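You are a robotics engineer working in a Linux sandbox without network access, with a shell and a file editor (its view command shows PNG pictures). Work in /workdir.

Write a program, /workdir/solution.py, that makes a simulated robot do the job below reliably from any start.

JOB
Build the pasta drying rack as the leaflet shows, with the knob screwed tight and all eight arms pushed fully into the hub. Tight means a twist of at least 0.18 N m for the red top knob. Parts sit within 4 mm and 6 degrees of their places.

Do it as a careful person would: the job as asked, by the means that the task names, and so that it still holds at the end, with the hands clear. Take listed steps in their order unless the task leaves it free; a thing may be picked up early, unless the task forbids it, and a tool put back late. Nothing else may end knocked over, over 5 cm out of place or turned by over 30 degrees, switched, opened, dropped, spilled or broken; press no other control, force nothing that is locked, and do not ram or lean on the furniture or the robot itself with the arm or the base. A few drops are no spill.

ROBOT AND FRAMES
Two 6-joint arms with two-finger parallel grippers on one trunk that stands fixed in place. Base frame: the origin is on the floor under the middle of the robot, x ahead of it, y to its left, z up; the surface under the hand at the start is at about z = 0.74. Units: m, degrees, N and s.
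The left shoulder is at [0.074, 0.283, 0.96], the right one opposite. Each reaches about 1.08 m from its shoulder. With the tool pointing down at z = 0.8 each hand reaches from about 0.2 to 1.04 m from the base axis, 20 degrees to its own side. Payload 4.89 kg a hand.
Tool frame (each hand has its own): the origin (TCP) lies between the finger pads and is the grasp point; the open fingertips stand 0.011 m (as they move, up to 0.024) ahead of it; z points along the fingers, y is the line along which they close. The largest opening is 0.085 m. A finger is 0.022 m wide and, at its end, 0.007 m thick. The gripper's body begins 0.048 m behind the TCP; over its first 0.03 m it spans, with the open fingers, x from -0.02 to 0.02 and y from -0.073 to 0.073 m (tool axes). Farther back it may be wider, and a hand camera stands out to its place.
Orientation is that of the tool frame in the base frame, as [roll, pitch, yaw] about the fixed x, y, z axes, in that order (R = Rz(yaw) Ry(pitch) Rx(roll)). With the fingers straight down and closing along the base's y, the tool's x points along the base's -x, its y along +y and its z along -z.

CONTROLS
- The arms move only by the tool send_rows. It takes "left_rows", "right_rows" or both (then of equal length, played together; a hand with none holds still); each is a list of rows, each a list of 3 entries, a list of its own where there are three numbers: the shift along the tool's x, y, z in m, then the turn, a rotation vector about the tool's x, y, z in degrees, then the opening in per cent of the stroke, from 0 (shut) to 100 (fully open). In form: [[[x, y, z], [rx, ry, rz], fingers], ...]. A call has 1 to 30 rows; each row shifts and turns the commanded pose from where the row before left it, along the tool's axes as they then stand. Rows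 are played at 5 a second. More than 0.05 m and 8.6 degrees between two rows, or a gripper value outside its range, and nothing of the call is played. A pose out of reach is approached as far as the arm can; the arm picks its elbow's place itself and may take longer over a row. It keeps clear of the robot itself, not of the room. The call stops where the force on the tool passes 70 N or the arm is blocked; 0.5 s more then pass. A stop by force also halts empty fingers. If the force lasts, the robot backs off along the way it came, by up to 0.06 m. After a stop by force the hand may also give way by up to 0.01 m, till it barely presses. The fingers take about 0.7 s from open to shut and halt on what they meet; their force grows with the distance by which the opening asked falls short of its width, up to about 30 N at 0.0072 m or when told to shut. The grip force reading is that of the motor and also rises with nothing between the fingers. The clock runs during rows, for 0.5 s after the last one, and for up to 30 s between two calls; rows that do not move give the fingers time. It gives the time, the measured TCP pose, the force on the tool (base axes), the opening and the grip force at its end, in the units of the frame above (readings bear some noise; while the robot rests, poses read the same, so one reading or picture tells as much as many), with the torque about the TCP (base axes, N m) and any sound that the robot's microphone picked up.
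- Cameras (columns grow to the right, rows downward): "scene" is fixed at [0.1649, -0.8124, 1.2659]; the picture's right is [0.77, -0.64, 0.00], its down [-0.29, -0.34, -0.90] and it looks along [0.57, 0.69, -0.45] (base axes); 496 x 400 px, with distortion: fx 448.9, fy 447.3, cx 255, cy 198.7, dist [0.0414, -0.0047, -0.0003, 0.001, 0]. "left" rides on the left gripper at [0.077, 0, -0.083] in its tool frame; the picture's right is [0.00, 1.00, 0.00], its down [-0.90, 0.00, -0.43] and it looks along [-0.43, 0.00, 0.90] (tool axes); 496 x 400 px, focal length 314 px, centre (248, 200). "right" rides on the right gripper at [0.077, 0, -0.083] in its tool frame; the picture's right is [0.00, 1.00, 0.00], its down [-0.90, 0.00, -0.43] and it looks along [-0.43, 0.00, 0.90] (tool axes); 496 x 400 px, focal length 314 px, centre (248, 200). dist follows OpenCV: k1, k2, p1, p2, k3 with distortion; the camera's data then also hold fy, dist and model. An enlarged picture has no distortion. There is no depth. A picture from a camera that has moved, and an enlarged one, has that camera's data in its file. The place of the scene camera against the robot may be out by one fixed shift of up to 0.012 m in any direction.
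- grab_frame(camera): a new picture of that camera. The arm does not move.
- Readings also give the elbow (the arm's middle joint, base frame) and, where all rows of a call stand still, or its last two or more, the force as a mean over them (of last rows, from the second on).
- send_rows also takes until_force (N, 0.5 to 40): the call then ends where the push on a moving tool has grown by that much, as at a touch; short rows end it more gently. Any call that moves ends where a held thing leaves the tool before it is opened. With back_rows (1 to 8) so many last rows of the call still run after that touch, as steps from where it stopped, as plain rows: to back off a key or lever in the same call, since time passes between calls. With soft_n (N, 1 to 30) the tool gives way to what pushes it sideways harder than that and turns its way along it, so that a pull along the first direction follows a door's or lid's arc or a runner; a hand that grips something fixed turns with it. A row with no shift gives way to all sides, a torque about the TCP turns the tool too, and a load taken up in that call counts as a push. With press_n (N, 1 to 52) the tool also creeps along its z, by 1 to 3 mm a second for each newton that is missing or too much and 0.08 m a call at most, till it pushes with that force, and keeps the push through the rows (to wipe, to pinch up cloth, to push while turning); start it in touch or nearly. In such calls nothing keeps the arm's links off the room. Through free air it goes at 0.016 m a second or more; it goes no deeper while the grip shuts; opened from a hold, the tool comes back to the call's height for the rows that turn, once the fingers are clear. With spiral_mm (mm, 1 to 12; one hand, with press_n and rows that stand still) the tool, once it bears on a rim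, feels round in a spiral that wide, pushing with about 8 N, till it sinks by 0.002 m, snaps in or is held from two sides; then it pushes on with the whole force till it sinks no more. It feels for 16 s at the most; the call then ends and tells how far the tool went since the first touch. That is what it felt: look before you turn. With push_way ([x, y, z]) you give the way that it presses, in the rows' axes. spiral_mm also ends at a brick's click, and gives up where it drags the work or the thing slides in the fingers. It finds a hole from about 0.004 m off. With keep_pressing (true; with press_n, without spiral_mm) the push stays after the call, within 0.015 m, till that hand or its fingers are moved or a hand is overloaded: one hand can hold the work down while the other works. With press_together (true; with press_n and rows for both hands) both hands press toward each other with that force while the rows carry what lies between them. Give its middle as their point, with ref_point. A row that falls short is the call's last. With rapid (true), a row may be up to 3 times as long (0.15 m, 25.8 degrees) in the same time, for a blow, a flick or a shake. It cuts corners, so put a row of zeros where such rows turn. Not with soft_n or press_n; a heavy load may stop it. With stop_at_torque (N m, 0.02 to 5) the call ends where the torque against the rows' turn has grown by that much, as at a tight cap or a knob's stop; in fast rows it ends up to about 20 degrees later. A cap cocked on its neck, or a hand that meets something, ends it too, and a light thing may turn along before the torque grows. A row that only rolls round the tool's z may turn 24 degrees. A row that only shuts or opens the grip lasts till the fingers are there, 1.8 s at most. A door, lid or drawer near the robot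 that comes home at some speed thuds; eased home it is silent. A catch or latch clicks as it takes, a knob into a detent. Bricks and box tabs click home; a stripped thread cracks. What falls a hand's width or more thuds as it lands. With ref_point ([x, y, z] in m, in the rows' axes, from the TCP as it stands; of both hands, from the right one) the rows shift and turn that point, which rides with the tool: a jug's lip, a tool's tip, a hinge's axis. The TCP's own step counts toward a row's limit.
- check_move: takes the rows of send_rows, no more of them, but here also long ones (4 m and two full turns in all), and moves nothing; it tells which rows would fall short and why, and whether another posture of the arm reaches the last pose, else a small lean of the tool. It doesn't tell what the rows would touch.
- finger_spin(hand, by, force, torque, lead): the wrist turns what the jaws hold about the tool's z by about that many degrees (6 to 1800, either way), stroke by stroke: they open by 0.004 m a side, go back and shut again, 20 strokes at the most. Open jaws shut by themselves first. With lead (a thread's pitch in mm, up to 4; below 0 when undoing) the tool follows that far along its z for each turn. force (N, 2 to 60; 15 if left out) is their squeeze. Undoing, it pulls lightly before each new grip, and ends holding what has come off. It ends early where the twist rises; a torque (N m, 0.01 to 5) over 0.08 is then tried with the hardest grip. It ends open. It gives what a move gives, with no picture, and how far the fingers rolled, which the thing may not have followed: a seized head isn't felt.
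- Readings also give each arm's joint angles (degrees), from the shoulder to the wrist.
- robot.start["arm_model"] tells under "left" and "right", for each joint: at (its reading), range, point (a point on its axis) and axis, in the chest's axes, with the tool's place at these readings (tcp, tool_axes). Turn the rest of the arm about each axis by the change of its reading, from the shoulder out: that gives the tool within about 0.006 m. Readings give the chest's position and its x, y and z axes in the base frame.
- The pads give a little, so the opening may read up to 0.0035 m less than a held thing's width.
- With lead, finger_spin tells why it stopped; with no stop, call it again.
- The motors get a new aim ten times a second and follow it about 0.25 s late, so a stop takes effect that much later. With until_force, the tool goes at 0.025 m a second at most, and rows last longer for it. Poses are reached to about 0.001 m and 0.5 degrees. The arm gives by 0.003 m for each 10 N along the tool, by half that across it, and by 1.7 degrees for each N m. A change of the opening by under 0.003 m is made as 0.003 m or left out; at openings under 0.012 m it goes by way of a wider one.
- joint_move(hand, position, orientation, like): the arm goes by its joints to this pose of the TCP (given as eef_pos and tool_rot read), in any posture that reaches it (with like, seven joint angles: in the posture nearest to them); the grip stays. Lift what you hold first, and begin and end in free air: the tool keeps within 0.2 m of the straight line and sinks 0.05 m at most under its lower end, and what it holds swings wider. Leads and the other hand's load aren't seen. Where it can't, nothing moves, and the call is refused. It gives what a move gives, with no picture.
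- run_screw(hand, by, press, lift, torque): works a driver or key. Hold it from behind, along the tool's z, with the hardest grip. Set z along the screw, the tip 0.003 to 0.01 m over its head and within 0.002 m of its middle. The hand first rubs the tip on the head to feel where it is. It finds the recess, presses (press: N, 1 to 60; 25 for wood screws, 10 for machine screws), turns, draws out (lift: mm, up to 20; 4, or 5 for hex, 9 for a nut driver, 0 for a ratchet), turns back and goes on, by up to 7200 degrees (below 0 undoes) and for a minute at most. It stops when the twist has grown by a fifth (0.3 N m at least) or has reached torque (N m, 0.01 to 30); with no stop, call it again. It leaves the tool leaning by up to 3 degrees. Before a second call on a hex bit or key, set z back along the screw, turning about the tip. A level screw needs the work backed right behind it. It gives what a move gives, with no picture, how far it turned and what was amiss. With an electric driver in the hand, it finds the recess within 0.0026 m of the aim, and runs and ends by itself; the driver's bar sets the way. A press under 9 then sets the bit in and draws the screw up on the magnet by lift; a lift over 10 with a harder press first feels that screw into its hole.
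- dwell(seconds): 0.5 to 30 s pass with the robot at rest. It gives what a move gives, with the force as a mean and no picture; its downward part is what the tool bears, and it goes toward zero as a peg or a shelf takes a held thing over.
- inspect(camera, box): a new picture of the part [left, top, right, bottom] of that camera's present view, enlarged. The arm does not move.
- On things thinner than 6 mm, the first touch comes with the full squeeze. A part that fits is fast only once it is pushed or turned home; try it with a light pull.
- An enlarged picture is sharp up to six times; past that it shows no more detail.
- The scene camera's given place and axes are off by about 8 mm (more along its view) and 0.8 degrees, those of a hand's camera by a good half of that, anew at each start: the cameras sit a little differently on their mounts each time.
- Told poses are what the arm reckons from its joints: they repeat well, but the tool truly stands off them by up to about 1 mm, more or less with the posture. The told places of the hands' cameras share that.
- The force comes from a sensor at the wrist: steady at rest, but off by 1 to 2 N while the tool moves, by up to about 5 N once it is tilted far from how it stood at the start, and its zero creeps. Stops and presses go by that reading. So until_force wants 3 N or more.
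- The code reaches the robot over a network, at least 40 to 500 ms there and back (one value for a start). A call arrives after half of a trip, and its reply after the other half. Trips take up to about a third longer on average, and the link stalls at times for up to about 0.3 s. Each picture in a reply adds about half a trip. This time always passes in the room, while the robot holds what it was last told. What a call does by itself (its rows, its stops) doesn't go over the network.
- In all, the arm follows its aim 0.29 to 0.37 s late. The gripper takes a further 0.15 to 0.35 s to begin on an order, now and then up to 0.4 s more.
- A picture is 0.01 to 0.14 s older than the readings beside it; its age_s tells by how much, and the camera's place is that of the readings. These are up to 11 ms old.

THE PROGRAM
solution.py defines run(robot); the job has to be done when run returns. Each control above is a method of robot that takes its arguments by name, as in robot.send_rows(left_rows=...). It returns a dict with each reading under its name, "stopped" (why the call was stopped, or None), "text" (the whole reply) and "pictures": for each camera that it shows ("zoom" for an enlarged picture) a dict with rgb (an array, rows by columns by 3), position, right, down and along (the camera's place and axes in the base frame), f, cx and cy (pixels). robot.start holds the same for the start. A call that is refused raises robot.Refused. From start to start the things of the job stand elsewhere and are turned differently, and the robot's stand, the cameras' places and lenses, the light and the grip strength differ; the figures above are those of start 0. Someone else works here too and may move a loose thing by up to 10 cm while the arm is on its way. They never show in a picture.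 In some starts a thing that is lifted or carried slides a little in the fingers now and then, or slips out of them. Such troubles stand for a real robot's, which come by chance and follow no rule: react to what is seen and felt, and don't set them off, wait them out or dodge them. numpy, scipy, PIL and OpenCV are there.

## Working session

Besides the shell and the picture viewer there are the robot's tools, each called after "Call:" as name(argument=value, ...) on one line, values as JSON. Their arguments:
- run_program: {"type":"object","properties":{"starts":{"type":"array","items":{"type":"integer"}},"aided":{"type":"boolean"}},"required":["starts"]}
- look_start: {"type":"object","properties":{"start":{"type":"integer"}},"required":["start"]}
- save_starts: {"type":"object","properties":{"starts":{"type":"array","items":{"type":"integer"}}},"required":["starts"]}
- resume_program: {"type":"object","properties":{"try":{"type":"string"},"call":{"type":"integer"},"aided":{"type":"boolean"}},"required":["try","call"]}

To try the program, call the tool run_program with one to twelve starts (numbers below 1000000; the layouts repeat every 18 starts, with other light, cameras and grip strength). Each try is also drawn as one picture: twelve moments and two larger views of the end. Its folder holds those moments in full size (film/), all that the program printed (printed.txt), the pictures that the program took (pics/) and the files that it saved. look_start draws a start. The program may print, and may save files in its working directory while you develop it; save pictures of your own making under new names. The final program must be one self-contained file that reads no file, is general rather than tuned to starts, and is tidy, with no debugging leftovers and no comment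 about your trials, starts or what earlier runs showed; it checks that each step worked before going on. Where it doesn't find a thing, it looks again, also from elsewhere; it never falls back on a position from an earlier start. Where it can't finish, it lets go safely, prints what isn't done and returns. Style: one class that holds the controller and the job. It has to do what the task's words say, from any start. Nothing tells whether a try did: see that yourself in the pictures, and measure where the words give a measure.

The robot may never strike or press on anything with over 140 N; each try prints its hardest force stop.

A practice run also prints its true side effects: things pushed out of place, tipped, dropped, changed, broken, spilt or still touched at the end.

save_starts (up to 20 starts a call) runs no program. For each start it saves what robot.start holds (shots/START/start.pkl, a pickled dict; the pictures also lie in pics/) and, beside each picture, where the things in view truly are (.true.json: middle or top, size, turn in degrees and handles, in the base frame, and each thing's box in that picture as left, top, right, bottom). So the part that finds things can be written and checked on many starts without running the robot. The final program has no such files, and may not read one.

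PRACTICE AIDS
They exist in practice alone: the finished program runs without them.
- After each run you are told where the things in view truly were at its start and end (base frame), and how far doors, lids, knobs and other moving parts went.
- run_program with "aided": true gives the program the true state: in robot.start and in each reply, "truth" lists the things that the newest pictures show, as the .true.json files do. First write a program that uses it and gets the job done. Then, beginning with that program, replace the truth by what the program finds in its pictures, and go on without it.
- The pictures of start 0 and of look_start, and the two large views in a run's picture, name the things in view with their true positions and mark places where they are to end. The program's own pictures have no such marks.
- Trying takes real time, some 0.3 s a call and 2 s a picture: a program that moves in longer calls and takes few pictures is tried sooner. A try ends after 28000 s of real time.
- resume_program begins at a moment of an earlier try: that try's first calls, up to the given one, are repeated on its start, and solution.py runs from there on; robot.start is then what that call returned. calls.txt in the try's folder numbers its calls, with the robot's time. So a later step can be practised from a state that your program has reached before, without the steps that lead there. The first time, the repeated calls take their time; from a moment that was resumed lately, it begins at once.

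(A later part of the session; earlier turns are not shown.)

```bash
cd /workdir && sed -n 1,270p src/f_controller.py
```

```text
# ---------------------------------------------------------------- the controller and the job

TABLE_HEIGHT, SITE_RADIUS = 0.74, 0.128
SIDE = {"left": 1, "right": -1}
PARKED = {"left": tool_down((0.42, 0.36, 1.10)), "right": tool_down((0.42, -0.46, 1.10))}
SURVEY = {"left": (0.38, 0.09), "right": (-0.48, -0.19)}
FACING = 90.0  # the heading of the hub's hole that takes the next arm
HOLD_TILT, ARM_TILT, POST_TILT = -22, -12, 32
KNOB_TWIST, PROOF_TWIST = 0.28, 0.21
GIVE = 0.0006  # m that the two hands give together for each N between them
PATIENCE = 6  # setbacks in a row before giving up

# For each part of the stack: the part that it is lined up with, the height over its place at which it meets
# the rack, the turn after which it looks the same, the tilt of the hand that watches, and the forces with
# which it is eased past an edge.
STACK = {
    "upper foot": Record(onto="lower foot", entry=0.028, symmetry=180, watch=-30, easing=(6, 10, 14)),
    "post": Record(onto="upper foot", entry=0.027, symmetry=90, watch=-30, easing=(6, 10, 14, 18)),
    "hub": Record(onto="post", entry=0.052, symmetry=90, watch=-55, easing=(5, 9)),
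    "collar": Record(onto="hub", entry=0.024, symmetry=15, watch=-55, easing=(4, 6)),
    "knob": Record(onto="hub", entry=0.005, symmetry=15, watch=-55, easing=(4, 6)),
}

Setback = RuntimeError  # raised where a step does not go as planned


class RackBuilder:
    """The right hand stacks the parts while the left one watches; then it holds the hub for the arms."""

    def __init__(self, robot):
        self.robot, self.reply = robot, robot.start
        self.aim = {hand: self.tool(hand) for hand in SIDE}
        self.asked = dict.fromkeys(SIDE, STROKE)
        self.held = dict.fromkeys(SIDE)
        self.bracing = dict.fromkeys(SIDE, False)
        self.lens = robot.start["pictures"]
        self.gain = {hand: colour_gain(self.lens[hand]["rgb"]) for hand in SIDE}
        self.mount = {hand: inverse(self.tool(hand)) @ told_pose(self.lens[hand]) for hand in SIDE}
        self.mount_error = dict.fromkeys(SIDE, pose())
        self.table = Record(height=TABLE_HEIGHT, inside=None)
        self.wall = np.zeros((0, 3))
        self.fixtures, self.loose, self.built = [], [], []
        self.rack, self.pivot, self.holding = None, None, None
        self.tight, self.checked, self.informed, self.setbacks = False, False, False, 0

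    # ------------------------------------------------------------ moving

    def tool(self, hand):
        axes = Rotation.from_euler("xyz", self.reply[hand + "_tool_rot"], degrees=True).as_matrix()
        return pose(self.reply[hand + "_eef_pos"], axes)

    def opening(self, hand):
        return self.reply[hand + "_opening"]

    def send(self, hand, poses, **options):
        """Plays the poses as rows; says whether the force or torque asked for has stopped them."""
        for first in range(0, len(poses), 30):
            rows, last = [], self.aim[hand]
            for each in poses[first:first + 30]:
                rows.append([apply(inverse(last), each[:3, 3]).tolist(), rotation_vector(last, each).tolist(),
                             100 * self.asked[hand] / STROKE])
                last = each
            self.reply = self.robot.send_rows(**{hand + "_rows": rows}, **options)
            stopped = self.reply["stopped"]
            self.aim[hand] = self.tool(hand) if "press_n" in options else last
            if stopped:
                self.aim = {each: self.tool(each) for each in SIDE}
            if stopped and (not options or "left the tool" in stopped):
                raise Setback(stopped)
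            if stopped:
                return True
        return False

    def move(self, hand, goal, step=0.045, **options):
        return self.send(hand, straight(self.aim[hand], goal, step), **options)

    def approach(self, hand, goals):
        """Moves through the goals, making up each time for what the arm was off; gives that trim."""
        trim = pose()
        for goal in goals:
            self.move(hand, goal @ trim, step=0.01)
            trim = inverse(self.tool(hand)) @ self.aim[hand]
            self.note("trim", None, (self.tool(hand) - goal)[:3, 3], rotation_vector(goal, self.tool(hand)) / 1000)
        return trim

    def grip(self, hand, opening):
        self.asked[hand] = min(opening, STROKE)
        self.send(hand, [self.aim[hand]])

    def things(self):
        return [*self.fixtures, *self.loose, *self.built]

    def obstacles(self, things, *more):
        return cKDTree(np.vstack([self.wall, *map(skin, things), *more]))

    def arm_and_load(self, hand, tool):
        load = [apply(tool, skin(self.held[hand]))] if self.held[hand] else []
        return np.vstack([arm_points(hand, tool, self.opening(hand)), *load])

    def clearance(self, hand, tool, opening, around, load=None):
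        """The least gap between the arm, with its load, and the obstacles; below zero where it can't be."""
        joints = joints_for(hand, tool, -2)
        heights = hand_heights(tool, opening) - self.table.height
        if joints is None or heights[0] < -0.001:
            return -1.0
        centres, radii = link_balls(hand, joints)
        gaps = [(around.query(centres, distance_upper_bound=0.12)[0] - radii).min(),
                (centres[:, 2] - radii).min() - self.table.height, heights[2:].min()]
        near = around.query_ball_point(apply(tool, (0.01, 0, -0.065)), 0.14)
        if near:
            gaps.append(hand_gaps(tool, opening, around.data[near]).min())
        if load:
            points = apply(tool, skin(load)[::11])
            gaps += [around.query(points, distance_upper_bound=0.06)[0].min() - 0.003,
                     points[:, 2].min() - self.table.height]
        return min(gaps)

    def route(self, hand, goal, around, margin):
        """A free way to the goal: directly, or else higher up and nearer to the robot."""
        start, opening = self.aim[hand], max(self.asked[hand], self.opening(hand))

        def gap(tool):
            return self.clearance(hand, tool, opening, around, self.held[hand])

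        def free(tool, enough, growth):
            return gap(tool) >= min(enough, *(room - 0.002 + growth * length(tool[:3, 3] - end[:3, 3])
                                              for end, room in ends))

        def detour(tool, height, inward):
            back = unit((apply(MIRROR[hand], SHOULDER) - tool[:3, 3]) * (1, 1, 0))
            return shift(max(self.table.height + height - tool[2, 3], 0) * Z + inward * back) @ tool

        ends = [(start, max(gap(start), -0.005)), (goal, gap(goal))]
        if ends[1][1] < margin:
            return None
        for care, (early, late), height in product(((0.02, 0.2), (0.008, 0.03)),
                                                   ((0, 0), (0.12, 0), (0, 0.12), (0.15, 0.15), (0.3, 0.3)),
                                                   (0, 0.14, 0.22, 0.3, 0.38, 0.46, 0.56)):
            up, over = detour(start, height, early), detour(goal, height, late)
            joints = joints_for(hand, up, -2), joints_for(hand, over)
            if joints[0] is None or joints[1] is None:
                continue
            poses = straight(start, up) if not np.allclose(start, up) else []
            poses += by_joints(hand, *joints) + (straight(over, goal) if not np.allclose(over, goal) else [])
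            if all(free(each, *care) for each in poses):
                return poses
        return None

    def reach(self, hand, goals, *reserved, margin=0.003):
        """Goes to the first of the goals that has a free way and gives its number, or None."""
        other = OTHER[hand]
        around = self.obstacles(self.things(), self.arm_and_load(other, self.aim[other]), *reserved)
        for number, goal in enumerate(goals):
            poses = self.route(hand, goal, around, margin)
            if poses:
                self.send(hand, [*poses, goal])
                if length((self.tool(hand) - goal)[:3, 3]) > 0.004:
                    self.aim[hand] = self.tool(hand)
                    self.move(hand, goal)
                return number
        return None

    def travel(self, hand, goals, *reserved):
        number = self.reach(hand, goals, *reserved)
        if number is None:
            raise Setback(f"the {hand} hand has no free way")
        if length((self.tool(hand) - goals[number])[:3, 3]) > 0.008:
            raise Setback(f"the {hand} hand fell short of its goal")
        return number

    def release(self, hand):
        """Lets go of the rack, if the hand is bracing it."""
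        if self.bracing[hand]:
            self.bracing[hand] = False
            self.grip(hand, self.opening(hand) + 0.02)
            self.move(hand, self.aim[hand] @ shift(-0.07 * Z))

    def park(self, hand):
        self.release(hand)
        if not np.allclose(self.aim[hand], PARKED[hand], atol=0.01):
            self.travel(hand, [PARKED[hand]])

    # ------------------------------------------------------------ looking

    def look(self, hand, points=None):
        """A view from the hand's camera, enlarged on the given points."""
        if points is None:
            picture = self.robot.grab_frame(camera=hand)["pictures"][hand]
        else:
            whole = self.lens[hand]
            size = np.array(whole["rgb"].shape[1::-1])
            camera = Record(at=self.aim[hand] @ self.mount[hand] @ self.mount_error[hand], focus=whole["f"],
                            centre=np.array([whole["cx"], whole["cy"]]))
            pixels = np.clip(project(camera, points), 0, size)
            half = size / 2 * np.clip(((np.ptp(pixels, axis=0) + 40) / size).max(), 0.3, 1)
            centre = np.clip((pixels.min(0) + pixels.max(0)) / 2, half, size - half)
            box = np.r_[centre - half, centre + half].round().astype(int).tolist()
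            picture = self.robot.inspect(camera=hand, box=box)["pictures"]["zoom"]
        view = make_view(picture, self.gain[hand], self.mount[hand], self.mount_error[hand], self.opening(hand))
        view.hand, other = hand, OTHER[hand]
        view.cover.append(Record(shape=hand_shape(self.opening(other)), at=self.aim[other]))
        return view

    def watch(self, hand, spot, distance, tilt, yaws, zoom=None, reserved=()):
        """Views of a place from about these headings, as far as the hand can get there."""
        self.asked[hand], views = STROKE, []
        for yaw in yaws:
            goals = [looking_at(spot, distance + farther, yaw + aside, tilt + steeper)
                     for steeper, farther, aside in product((0, -12, 15, 30), (0, 0.06, 0.12), (0, -15, 15, -30))]
            if self.reach(hand, goals, *reserved, margin=0.018) is not None:
                views.append(self.look(hand, zoom))
        return views

    def overview(self, hand):
        """Views of the hand's half of the table from above."""
        self.park(OTHER[hand])
        self.asked[hand], views = STROKE, []
        for y in SURVEY[hand]:
            place = np.array([0.67 - 0.02 * (self.setbacks % 3), y, self.table.height + 0.4])
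            self.travel(hand, [tool_down(place + offset, tilt=15) for offset in (0, 0.04 * Z, -0.06 * Y, 0.06 * Y)])
            views.append(self.look(hand))
        return views

    def calibrate(self, hand, views):
        """Finds how the hand's camera sits on its mount, by looking at the parts from several sides."""
        marks = []
        for view in views:
            wanted = {"post": 1, "lower foot": 1, "upper foot": 1, "hub": 1, "knob": 1, "arm": 8}
            marks += [mark for mark in search([view], self.table, wanted, [*self.fixtures, *marks], least_rise=15)
                      if mark.match > 0.8 and mark.seen > 20]
        if len(marks) < 2:
            raise Setback(f"the {hand} camera sees too few parts")
        for mark in marks:
            mark.at = shift((self.table.height - skin(mark)[:, 2].min()) * Z) @ mark.at
        places = np.array([middle(mark) for mark in marks])
        crowding = np.exp(-(length(places[:, None] - places) / 0.15) ** 2).sum(1)
        target = places[(crowding - 12 * length(places[:, :2] - (0.66, 0.2 * SIDE[hand]))).argmax()]
        for distance, yaw, tilt in ((0.26, 100, 40), (0.32, 0, -15), (0.2, 0, 15), (0.26, -100, 40)):
            if self.reach(hand, [looking_at(target, distance, yaw, tilt - less) for less in (0, 15, 30)]) is not None:
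                views.append(self.look(hand))
        for reaches in ((0.016, 0.012, 0.008, 0.005, 0.003), (0.003, 0.0015, 0.0008, 0.0005)):
            errors = fit([(mark, lying_freedom(mark, 10, least_rise=2)) for mark in marks], views, reaches,
                         adrift=[views], drift=(8, 0.86))
            self.mount_error[hand] = self.mount_error[hand] @ errors[0]
            marks = [mark for mark in marks if mark.match > 0.6]
            if len(marks) < 2:
                raise Setback(f"the {hand} camera's views do not agree")
        return marks

    def map_room(self, views, height):
        """Finds the table, the leaflet on it and the wall along its left edge."""
        self.table = find_table(views, height)
        edge = GRID[self.table.inside > 0][:, 1].max() + 0.012
        self.wall = np.array([(x, edge, z) for x in np.arange(0.1, 1.3, 0.015) for z in np.arange(0.7, 1.5, 0.015)])
        leaflet = find_leaflet(views, self.table)
        self.fixtures = [leaflet] if leaflet else []

    def take_stock(self):
        """Calibrates both cameras, finds all that is on the table and chooses where the rack is to stand."""
        self.mount_error = dict.fromkeys(SIDE, pose())
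        views, heights = [], []
        for hand in SIDE:
            own = self.overview(hand)
            views += own
            self.map_room(views, self.table.height)
            heights += [skin(mark)[:, 2].min() for mark in self.calibrate(hand, own)]
        self.map_room(views, np.percentile(heights, 35))
        self.find_loose(views)
        self.choose_site()
```

```bash
cd /workdir && sed -n 271,520p src/f_controller.py
```

```text
    def missing(self):
        return {kind: count - sum(thing.kind == kind for thing in self.things()) for kind, count in KIT.items()}

    def find_loose(self, views):
        """Finds the tray, the block and the loose parts; looks from more places if any part is missing."""
        for again in (False, True):
            for hand in SIDE if again else ():
                self.park(OTHER[hand])
                for x, y, yaw in ((0.55, 0.4, 0), (0.88, 0.35, 30), (0.85, 0.05, -30), (0.6, 0.08, -60)):
                    spot = np.array([x, y * SIDE[hand] - 0.07, self.table.height])
                    views = views + self.watch(hand, spot, 0.33, 5, [yaw * SIDE[hand]])
            self.loose = []
            leaflet = [thing for thing in self.fixtures if thing.kind == "leaflet"]
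            found = search(views, self.table, dict(self.missing(), tray=1, block=1), [*leaflet, *self.built])
            self.loose = [thing for thing in found if thing.kind in KIT]
            fixtures = {thing.kind: thing for thing in (*self.fixtures, *found) if thing.kind not in KIT}
            self.fixtures = list(fixtures.values())
            self.note("stock", views[0], *found)
            if not any(self.missing().values()):
                break

    def confirm(self, hand, thing, close=False):
        """Measures a thing afresh from where the hand is; says whether it is still there."""
        view, cover = self.look(hand, skin(thing)), without(self.things(), thing)
        if close:
            seen = part(thing.kind, thing.at)
            fit([(seen, lying_freedom(seen, 2, 1))], [view], (0.003, 0.0015, 0.0006), cover)
        else:
            seen = best_reading(thing, [view], cover)
        self.note("confirm", view, seen)
        if seen.match < 0.55 or seen.seen < 20:
            return False
        thing.at = seen.at
        return True

    def note(self, *args):
        pass

    # ------------------------------------------------------------ picking up and putting down

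    def free_grips(self, hand, thing, around, tilts=(0,), leans=(0,), suits=None):
        """The grips on a thing that the hand can make without touching anything else, the best first."""
        free = []
        for grip in grips(thing, self.table.height, tilts, leans):
            if suits and not suits(thing, grip):
                continue
            ends = [joints_for(hand, grip.tool @ shift(-back * Z), 2) for back in (0, LOOK_BACK)]
            if ends[0] is None or ends[1] is None:
                continue
            for spare in (0.024, 0.016, 0.009):
                grip.hand, grip.opening = hand, min(grip.width + spare, STROKE)
                gaps = [self.clearance(hand, grip.tool @ shift(-back * Z), grip.opening, around)
                        for back in (0, 0.03, 0.07, LOOK_BACK)]
                if min(gaps) > (0.003 if spare > 0.01 else 0.001) and gaps[-1] > 0.008:
                    grip.cost += 60 * (0.024 - spare) + 100 * max(0.012 - min(gaps), 0) + abs(ends[0][5]) / 400
                    free.append(grip)
                    break
        return sorted(free, key=lambda grip: grip.cost)

    def take(self, thing, options):
        """Goes to a thing by one of these grips, looks at it from close by and shuts the fingers on it."""
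        first = self.setbacks % len(options)
        for grip in options[first:] + options[:first]:
            hand = grip.hand
            self.asked[hand] = grip.opening
            if self.reach(hand, [grip.tool @ shift(-LOOK_BACK * Z)]) is not None:
                break
        else:
            raise Setback(f"there is no free way to the {thing.kind}")
        stood = thing.at[2, 2]
        if not self.confirm(hand, thing):
            raise Setback(f"the {thing.kind} is not where it was")
        if abs(thing.at[2, 2] - stood) > 0.5:
            self.informed = True
            raise Setback(f"the {thing.kind} lies otherwise than it seemed from afar")
        tool = min((each.tool for each in grips(thing, self.table.height, [grip.tilt], [grip.lean])), default=grip.tool,
                   key=lambda at: length((at - grip.tool)[:3, 3]) + length(rotation_vector(at, grip.tool)) / 500)
        self.move(hand, tool @ shift(-0.04 * Z))
        self.move(hand, tool, until_force=6)
        if length(self.aim[hand][:3, 3] - tool[:3, 3]) > 0.004 or not self.confirm(hand, thing, close=True):
            self.move(hand, tool @ shift(-LOOK_BACK * Z))
            raise Setback(f"the {thing.kind} is not between the fingers")
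        self.grip(hand, 0)
        self.loose, self.built = without(self.loose, thing), without(self.built, thing)
        self.held[hand] = Record(kind=thing.kind, shape=thing.shape, at=inverse(self.aim[hand]) @ thing.at,
                                 width=grip.width, origin=thing.at)
        return grip

    def pick(self, thing, options):
        grip = self.take(thing, options)
        self.move(grip.hand, shift(0.055 * Z) @ self.aim[grip.hand], step=0.02)
        self.check_hold(grip.hand)
        return grip

    def holds(self, hand):
        return -0.005 < self.opening(hand) - self.held[hand].width < 0.004

    def check_hold(self, hand):
        if not self.holds(hand):
            raise Setback(f"the {self.held[hand].kind} is not in the fingers as it should be")

    def let_go(self, hand, spare=0.014, back=0.07):
        """Opens the fingers and draws them back; gives the thing that they held."""
        held, self.held[hand] = self.held[hand], None
        thing = part(held.kind, right_way_up(held.kind, self.aim[hand] @ held.at))
        self.grip(hand, max(held.width, self.opening(hand)) + spare)
        self.move(hand, self.aim[hand] @ shift(-back * Z))
        return thing

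    def put_down(self, hand, places):
        """Puts the held thing down at the first of these poses that it can get to."""
        tools = [at @ inverse(self.held[hand].at) for at in places]
        tool = tools[self.travel(hand, [shift(0.055 * Z) @ each for each in tools])]
        self.check_hold(hand)
        self.move(hand, shift(0.025 * Z) @ tool)
        self.move(hand, shift(-0.0005 * Z) @ tool, step=0.003, until_force=4)
        self.loose.append(self.let_go(hand, spare=0.01))
        return self.loose[-1]

    # ------------------------------------------------------------ making room

    def choose_site(self):
        """Chooses a place for the rack that both hands reach and from which little has to be moved."""
        places = GRID[(abs(GRID - (0.69, -0.13)) < (0.1, 0.16)).all(-1)]
        index = cells(places)
        costs = 8 * length(places - (0.69, -0.13)) + 1000 * np.maximum(SITE_RADIUS - self.table.inside[index], 0)
        for thing in self.things():
            room = room_around([thing])[index]
            if thing.kind not in KIT:
                costs += 1000 * np.maximum((0.19 if thing.kind == "leaflet" else SITE_RADIUS + 0.01) - room, 0)
            elif thing.kind != "lower foot":
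                costs += room < SITE_RADIUS + 0.005
        self.rack = shift(*places[costs.argmin()], self.table.height)

    def room_for_rack(self, kind):
        """Points on what the rack, and the hand on it, will take up by the time that a part is fetched."""
        if kind in (*FEET, "post"):
            return np.zeros((0, 3))
        rings = [(radius, 28) for radius in range(10, 115, 10)] + [(30, z) for z in range(28, 305, 8)]
        rings += [(radius, z) for radius in range(35, 160, 10) for z in (234, 250)] if kind == "arm" else []
        points = self.rack[:3, 3] + np.vstack([ring(radius, z, 64) for radius, z in rings])
        if kind == "arm":
            points = np.vstack([points, arm_points("right", self.hub_grip(self.rack, 0), STROKE)])
        return points

    def working_grips(self, thing, around):
        """The grips from which a part can go to its seat."""
        hand = "left" if thing.kind == "arm" else "right"
        tilt = {"arm": ARM_TILT, "post": POST_TILT}.get(thing.kind, 0)
        return self.free_grips(hand, thing, around, [tilt], suits=fit_for_work)

    def any_grips(self, thing, others):
        """The best grip of each sort on a part, with either hand."""
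        around, sorts = self.obstacles(others), {}
        for leans in ((0,), (-25, -9, 9, 25)):
            for hand in SIDE:
                for grip in self.free_grips(hand, thing, around, (0, -20, 20, -33, 35, 57), leans):
                    sorts.setdefault((hand, grip.tilt, grip.lean, grip.tool[:3, 0] @ thing.at[:3, 2] > 0), grip)
            if len(sorts) > 3:
                break
        return sorted(sorts.values(), key=lambda grip: grip.cost)

    def burden(self, thing):
        return [other for other in without(self.loose, thing) if lies_on(other, thing)]

    def better_places(self, thing, grip):
        """A few poses to which this grip can bring a part, and at which it is ready for its turn."""
        others = without(self.things(), thing)
        flat, held = laid_down(thing, grip), inverse(thing.at) @ grip.tool
        if right_way_up(thing.kind, flat)[2, 2] < -0.7:
            return []
        now, later = self.obstacles(others), self.obstacles(others, self.room_for_rack(thing.kind))
        room = np.minimum.reduce([room_around(others), self.table.inside - 0.03,
                                  length(GRID - self.rack[:2, 3]) - SITE_RADIUS])
        toppled = thing.kind not in ("arm", "post") and abs(flat[2, 2]) < 0.7
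        found, failed = [], 0
        for at in free_spots(thing, flat, room, self.rack[:3, 3] + (0.36 if thing.kind == "arm" else -0.28) * Y):
            low = shift(max(0.006, self.table.height - hand_heights(at @ held, grip.width)[0]) * Z) @ at @ held
            tools = [low, low @ shift(-0.07 * Z), shift(0.055 * Z) @ at @ held]
            if all(joints_for(grip.hand, tool, 4) is not None for tool in tools) and all(
                    self.clearance(grip.hand, tool, grip.width + 0.01, now) > 0.008 for tool in tools):
                there = part(thing.kind, right_way_up(thing.kind, at))
                if toppled or any(each.cost < 1.6 for each in self.working_grips(there, later)):
                    found.append(at)
                else:
                    failed += 1
            if len(found) == 3 or failed > (30 if found else 400):
                break
        return found

    def put_aside(self, thing, tried=()):
        """Moves a part to a better place, or first another one that hinders that; says whether it found a way."""
        hinderers, others = self.burden(thing), without(self.things(), thing)
        options = [] if hinderers else self.any_grips(thing, others)
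        for grip in sorted(options[self.setbacks:] + options[:self.setbacks],
                           key=lambda grip: -round(right_way_up(thing.kind, laid_down(thing, grip))[2, 2])):
            places = self.better_places(thing, grip)
            if places:
                self.release(grip.hand)
                self.park(OTHER[grip.hand])
                before = thing.at
                self.pick(thing, [grip])
                self.put_down(grip.hand, [at @ turn(Z, rotation_vector(before, thing.at)[2]) for at in places])
                return True
        if not hinderers and not options:
            own = cKDTree(skin(thing))
            nearest = sorted(without(self.loose, thing), key=lambda other: own.query(skin(other))[0].min())
            hinderers = next((nearest[:count] for count in (1, 2, 3)
                              if self.any_grips(thing, without(others, *nearest[:count]))), [])
        return any(self.put_aside(other, (*tried, thing)) for other in without(hinderers, *tried))

    def clear_site(self):
        """Moves away what lies where the rack turns, and what could not be taken later on."""
        def on_site(thing):
            return thing.kind != "lower foot" and length(skin(thing)[:, :2] - self.rack[:2, 3]).min() < SITE_RADIUS

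        def awkward(thing):
            around = self.obstacles(self.fixtures, self.room_for_rack(thing.kind))
            return on_site(thing) or not self.working_grips(thing, around)

        for _ in range(len(self.loose)):
            if not any(map(self.put_aside, filter(awkward, self.loose))):
                break
        if any(map(on_site, self.loose)):
            raise Setback("the rack's place can't be cleared")

    def choose(self, kind):
        """A loose part of this kind and the grips for it; what hinders is moved first."""
        for _ in range(5):
            things = sorted((thing for thing in self.loose if thing.kind == kind),
                            key=lambda thing: length(middle(thing) - self.rack[:3, 3]))
            for thing in things:
                around = self.obstacles(without(self.things(), thing), self.room_for_rack(kind))
                options = [] if self.burden(thing) else self.working_grips(thing, around)
                if options:
                    return thing, options
            if not any(map(self.put_aside, things)):
                break
        raise Setback(f"no {kind} can be taken" if things else f"no {kind} is to be seen")
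```

```bash
cd /workdir && sed -n 1,260p src/g_job.py
```

```text
    # ------------------------------------------------------------ keeping track of the rack

    def fitted(self, kind):
        return [thing for thing in self.built if thing.kind == kind]

    def add(self, kind, seat, hole=None):
        """Enters a part as being on the rack; it counts as home once it has been seen there."""
        thing = part(kind, self.rack @ seat)
        thing.seat, thing.offset, thing.hole, thing.home = seat, pose(), hole, False
        self.built.append(thing)
        return thing

    def place_rack(self, at):
        self.rack = shift(at[:3, 3]) @ turn(Z, heading(at[:3, 0]))
        for thing in self.built:
            thing.at = self.rack @ thing.seat @ thing.offset

    def measure(self, base, views, other=None, slack=None, hand="right"):
        """Measures the rack by one of its parts, and another part in the same views; says whether they were seen."""
        pivot = shift(middle(base))
        movable = [(base, freedom(pivot, (3, 3, 1), (0.05, 0.05, 2)))] + ([(other, slack)] if other else [])
        locate(movable, views, without(self.things(), base, other), [view for view in views if view.hand != hand])
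        for view in views:
            self.note("measure", view, *[thing for thing, _ in movable])
        found, seen = other.at if other else None, all(thing.match > 0.45 and thing.seen > 20 for thing, _ in movable)
        self.place_rack(base.at @ inverse(base.seat @ base.offset) if seen else self.rack)
        if other:
            other.at = found
        return seen

    def judge(self, thing):
        """Takes over the measured pose of a part on the rack, and tells from it whether the part is home."""
        thing.offset = inverse(self.rack @ thing.seat) @ thing.at
        thing.out = apply(thing.offset, thing.shape.middle)[2] - thing.shape.middle[2]
        thing.home = thing.out < 0.0025 and angle(thing.offset[:3, 2], Z) < 4
        self.note("judge", None, thing, thing.out)
        if thing.home:
            thing.at, thing.offset = self.rack @ thing.seat, pose()

    def play(self, thing):
        """The freedom of a part that is on the rack, but may not be home."""
        return freedom(thing.at, (1.5, 1.5, 4), (1.5, 1.5, 0.01 if thing.kind in ("arm", "collar", "knob") else 1.5))

    def find_rack(self, views):
        """Finds the rack afresh: where it stood, or else wherever a foot is to be seen."""
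        body = joined([(thing.kind, thing.seat) for thing in self.built if thing.home])
        readings = []
        for at in chain([self.rack], foot_places(views, self.table)):
            readings.append(Record(kind="rack", shape=body, at=at))
            locate([(readings[-1], freedom(at, (6, 6, 1), (0.05, 0.05, 4)))], views, self.fixtures)
            if readings[0].match > 0.6:
                break
        best = max(readings, key=lambda each: each.match)
        self.note("rack", views[-1], best)
        if best.match < 0.4:
            raise Setback("the rack is not to be seen")
        self.place_rack(best.at)

    def see_seated(self, thing, views):
        """Judges a part that should be on the rack, an arm by its ball; says whether it is there."""
        mark = part("ball" if thing.kind == "arm" else thing.kind, thing.at)
        locate_along(mark, self.play(thing), views, [*self.fixtures, *without(self.built, thing)],
                     STACK[thing.kind].entry if thing.kind in STACK else HOLE_DEPTH)
        self.note("seated", views[-1], mark)
        if mark.match < 0.45 or mark.seen < 8:
            return False
        thing.at = mark.at
        self.judge(thing)
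        return True

    def find_on_rack(self, views):
        """Looks whether the parts that are not known to be home are on the rack."""
        self.built = [thing for thing in self.built if thing.home]
        kind = next((kind for kind in SEATS if not self.fitted(kind)), "arm")
        places = [(arm_seat(hole), hole) for hole in self.free_holes()] if kind == "arm" else [(self.seat(kind), None)]
        for seat, hole in places:
            thing = self.add(kind, seat, hole)
            if not self.see_seated(thing, views):
                self.built = without(self.built, thing)

    def view_rack(self):
        """Views of the top of the rack from two sides."""
        top = max(skin(thing)[:, 2].max() for thing in self.built)
        return self.watch("right", np.r_[self.rack[:2, 3], top - 0.03], 0.3, -15, (-10, 80))

    def look_again(self):
        """Finds the rack and all the loose parts afresh."""
        if len(self.built) < 2:
            self.built = []
        views = [view for hand in SIDE for view in self.overview(hand)]
        if self.built:
            self.find_rack(views)
            views += self.view_rack()
            self.find_rack(views)
            self.find_on_rack(views)
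        self.find_loose(views)

    # ------------------------------------------------------------ the feet, the post and what goes on it

    def seat(self, kind):
        """Where a part is to be put; the knob first rests on the start of its thread."""
        return shift(THREAD_LENGTH * Z) @ SEATS[kind] if kind == "knob" and not self.tight else SEATS[kind]

    def lay_foot(self):
        thing, options = self.choose("lower foot")
        self.park("left")
        self.pick(thing, options)
        yaw = heading(thing.at[:3, 0])
        site = shift(self.rack[:3, 3])
        foot = self.put_down("right", [site @ turn(Z, yaw + more) for more in (0, 40, -40, 90, -90)])
        self.move("right", shift(0.04 * Z) @ self.aim["right"])
        foot.at = site @ turn(Z, heading(foot.at[:3, 0]))
        if not self.confirm("right", foot) or length(foot.at[:3, 3] - site[:3, 3]) > 0.015:
            raise Setback("the lower foot does not lie in its place")
        self.loose = without(self.loose, foot)
        self.place_rack(foot.at)
        self.add("lower foot", pose()).home = True

    def in_hand(self, hand, tool, sinking=3):
        """The held part in the base frame, and the freedom that it has between the pads."""
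        held = self.held[hand]
        long = held.kind in ("arm", "post") and abs(held.at[2, 2]) < 0.9
        x = unit(held.at[:3, 2] * (1, 0, 1)) if long else X
        pivot = tool @ pose((0, 0, 0.018), np.c_[x, Y, np.cross(x, Y)])
        roll = 10 if long and held.kind == "post" else 0.01 if long else 1
        return part(held.kind, tool @ held.at), freedom(pivot, (5, 1, sinking), (roll, 4, 1))

    def line_up(self, step, seat):
        """Measures the held part against the rack from the side and from above, until it is over its seat."""
        hand, held = "right", self.held["right"]
        for _ in range(3):
            spot = apply(self.rack @ seat, (0.5 * step.entry + 0.01) * Z)
            zoom = spot + cuboid((-55,) * 3, (55,) * 3)
            seated = self.rack @ seat @ inverse(held.at)
            swept = [self.arm_and_load(hand, seated), arm_points(hand, seated @ shift(-0.08 * Z), STROKE)]
            views = self.watch("left", spot, 0.21, step.watch, (-10, -100), zoom, swept)
            views.append(self.look(hand, zoom))
            self.check_hold(hand)
            thing, slack = self.in_hand(hand, views[-1].tool)
            if not self.measure(self.fitted(step.onto)[0], views, thing, slack):
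                raise Setback(f"the {held.kind} or the {step.onto} is not where it should be")
            held.at = inverse(views[-1].tool) @ thing.at
            goal = shift((step.entry + 0.018) * Z) @ self.rack @ seat @ inverse(held.at)
            if length((goal - self.aim[hand])[:2, 3]) < 0.005 and length(rotation_vector(goal, self.aim[hand])) < 6:
                return zoom
            self.move(hand, goal, step=0.01)
        raise Setback(f"the {held.kind} does not stay still in the fingers")

    def lower_onto(self, step, seat):
        """Lowers the held part to its seat, easing it past edges that catch; says whether it got there."""
        hand = "right"
        goal = self.rack @ seat @ inverse(self.held[hand].at)
        trim = self.approach(hand, [shift((step.entry + gap) * Z) @ goal for gap in (0.011, 0.007, 0.003)])
        self.move(hand, shift(-0.004 * Z) @ goal @ trim, step=0.002, until_force=5)
        for force in (*step.easing, None):
            self.check_hold(hand)
            self.note("lowered", None, self.tool(hand)[2, 3] - goal[2, 3])
            if self.tool(hand)[2, 3] - goal[2, 3] < 0.0022:
                return True
            if force:
                start = self.aim[hand]
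                wiggle = [about(self.rack[:3, 3], turn(Z, 2.5 * np.sin(phase)))
                          @ shift(0.001 * np.sin(2 * phase), 0.001 * np.sin(3 * phase), 0) @ start
                          for phase in np.linspace(0, 2 * np.pi, 21)[1:]]
                self.send(hand, wiggle, press_n=force, push_way=(-start[2, :3]).tolist())
        return False

    def stack(self, kind):
        """Sets a part onto the rack, or again if it is there but not home."""
        hand, step = "right", STACK[kind]
        if self.fitted(kind):
            thing = self.fitted(kind)[0]
            options = self.free_grips(hand, thing, self.obstacles(without(self.things(), thing)))
            if not options:
                raise Setback(f"the {kind} is not home and can't be taken again")
        else:
            thing, options = self.choose(kind)
        self.park("left")
        self.pick(thing, options)

        def over(seat):
            return shift((step.entry + 0.018) * Z) @ self.rack @ seat @ inverse(self.held[hand].at)

        seats = [self.seat(kind) @ turn(Z, roll) for roll in range(0, 360, step.symmetry)]
        seats = [seat for seat in seats if joints_for(hand, shift(-(step.entry + 0.02) * Z) @ over(seat), 6) is not None]
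        seats.sort(key=lambda seat: angle((over(seat) @ MOUNT)[:3, 2] * (1, 1, 0), turn(Z, 75)[:3, 0]))
        seat = seats[self.travel(hand, [over(seat) for seat in seats])]
        for _ in range(4):
            zoom = self.line_up(step, seat)
            if self.lower_onto(step, seat):
                break
            self.move(hand, over(seat), step=0.01)
        else:
            raise Setback(f"the {kind} does not go home")
        self.let_go(hand, spare=0.02, back=0.08)
        thing = self.add(kind, seat)
        views = [self.look("left", zoom), self.look(hand, zoom)]
        if not self.measure(self.fitted(step.onto)[0], views, thing, self.play(thing)):
            raise Setback(f"the {kind} is not to be seen on the rack")
        self.judge(thing)
        if not thing.home:
            raise Setback(f"the {kind} is not home")

    def brace_foot(self, reserved):
        """The left hand takes hold of the end of a foot."""
        around = self.obstacles(self.things(), self.arm_and_load("right", self.aim["right"]), reserved)
        options = [grip for kind in FEET for foot in self.fitted(kind) for grip in self.free_grips(
            "left", foot, around, (-20, 20, 35), suits=lambda foot, grip: length(grip.point - middle(foot)) > 0.07)]
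        options.sort(key=lambda grip: grip.cost)
        self.asked["left"] = 0.06
        grip = options[self.travel("left", [grip.tool @ shift(-0.07 * Z) for grip in options], reserved)]
        self.bracing["left"] = True
        self.move("left", grip.tool @ shift(-0.03 * Z))
        stopped = self.move("left", grip.tool, until_force=6)
        if not stopped:
            self.grip("left", 0)
        if stopped or abs(self.opening("left") - grip.width) > 0.004:
            raise Setback("the foot is not between the fingers")

    def tighten(self):
        """Screws the knob down while the left hand holds the rack, and tries its twist."""
        hand, knob = "right", self.fitted("knob")[0]
        knob.home = False
        tool = tool_down(apply(knob.at, 0.029 * Z), 60)
        self.asked[hand] = 0.05
        self.travel(hand, [shift(0.05 * Z) @ tool])
        if not self.measure(self.fitted("hub")[0], [self.look(hand, skin(self.fitted("hub")[0]))]):
            raise Setback("the hub is not where it should be")
        tool = tool_down(apply(knob.at, 0.029 * Z), 60)
        self.brace_foot(apply(tool, np.vstack([ring(radius, -z, 48) for radius in (75, 105) for z in (50, 80, 120)])))
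        self.bracing[hand] = True
        self.move(hand, tool, until_force=6)
        for _ in range(5):
            self.reply = self.robot.finger_spin(hand=hand, by=1800, force=15, torque=KNOB_TWIST, lead=THREAD_PITCH_MM)
            self.aim[hand] = self.tool(hand)
            if self.reply["stopped"]:
                break
        self.grip(hand, 0)
        start = self.aim[hand]
        firm = self.send(hand, [start @ turn(Z, 0.5 * row) for row in range(1, 31)], stop_at_torque=PROOF_TWIST)
        self.release(hand)
        self.release("left")
        knob.seat, knob.offset = SEATS["knob"], pose()
        self.place_rack(self.rack)
        views = self.watch("left", middle(knob), 0.21, -60, [-100], middle(knob) + cuboid((-45,) * 3, (45,) * 3))
        if views and self.measure(self.fitted("hub")[0], views, knob, self.play(knob), hand="left"):
            self.tight = firm and apply(inverse(self.rack @ knob.seat), middle(knob))[2] - knob.shape.middle[2] < 0.002
            self.note("knob", None, firm, apply(inverse(self.rack @ knob.seat), middle(knob)) - knob.shape.middle)
        self.place_rack(self.rack)
        if not self.tight:
            raise Setback("the knob is not tight")
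        knob.home = True

    # ------------------------------------------------------------ the arms

    def free_holes(self):
        return [hole for hole in range(8) if all(thing.hole != hole for thing in self.built)]

    def turn_to_go(self, hole):
        """How far the rack has to be turned, clockwise, for a hole to face the left hand."""
```

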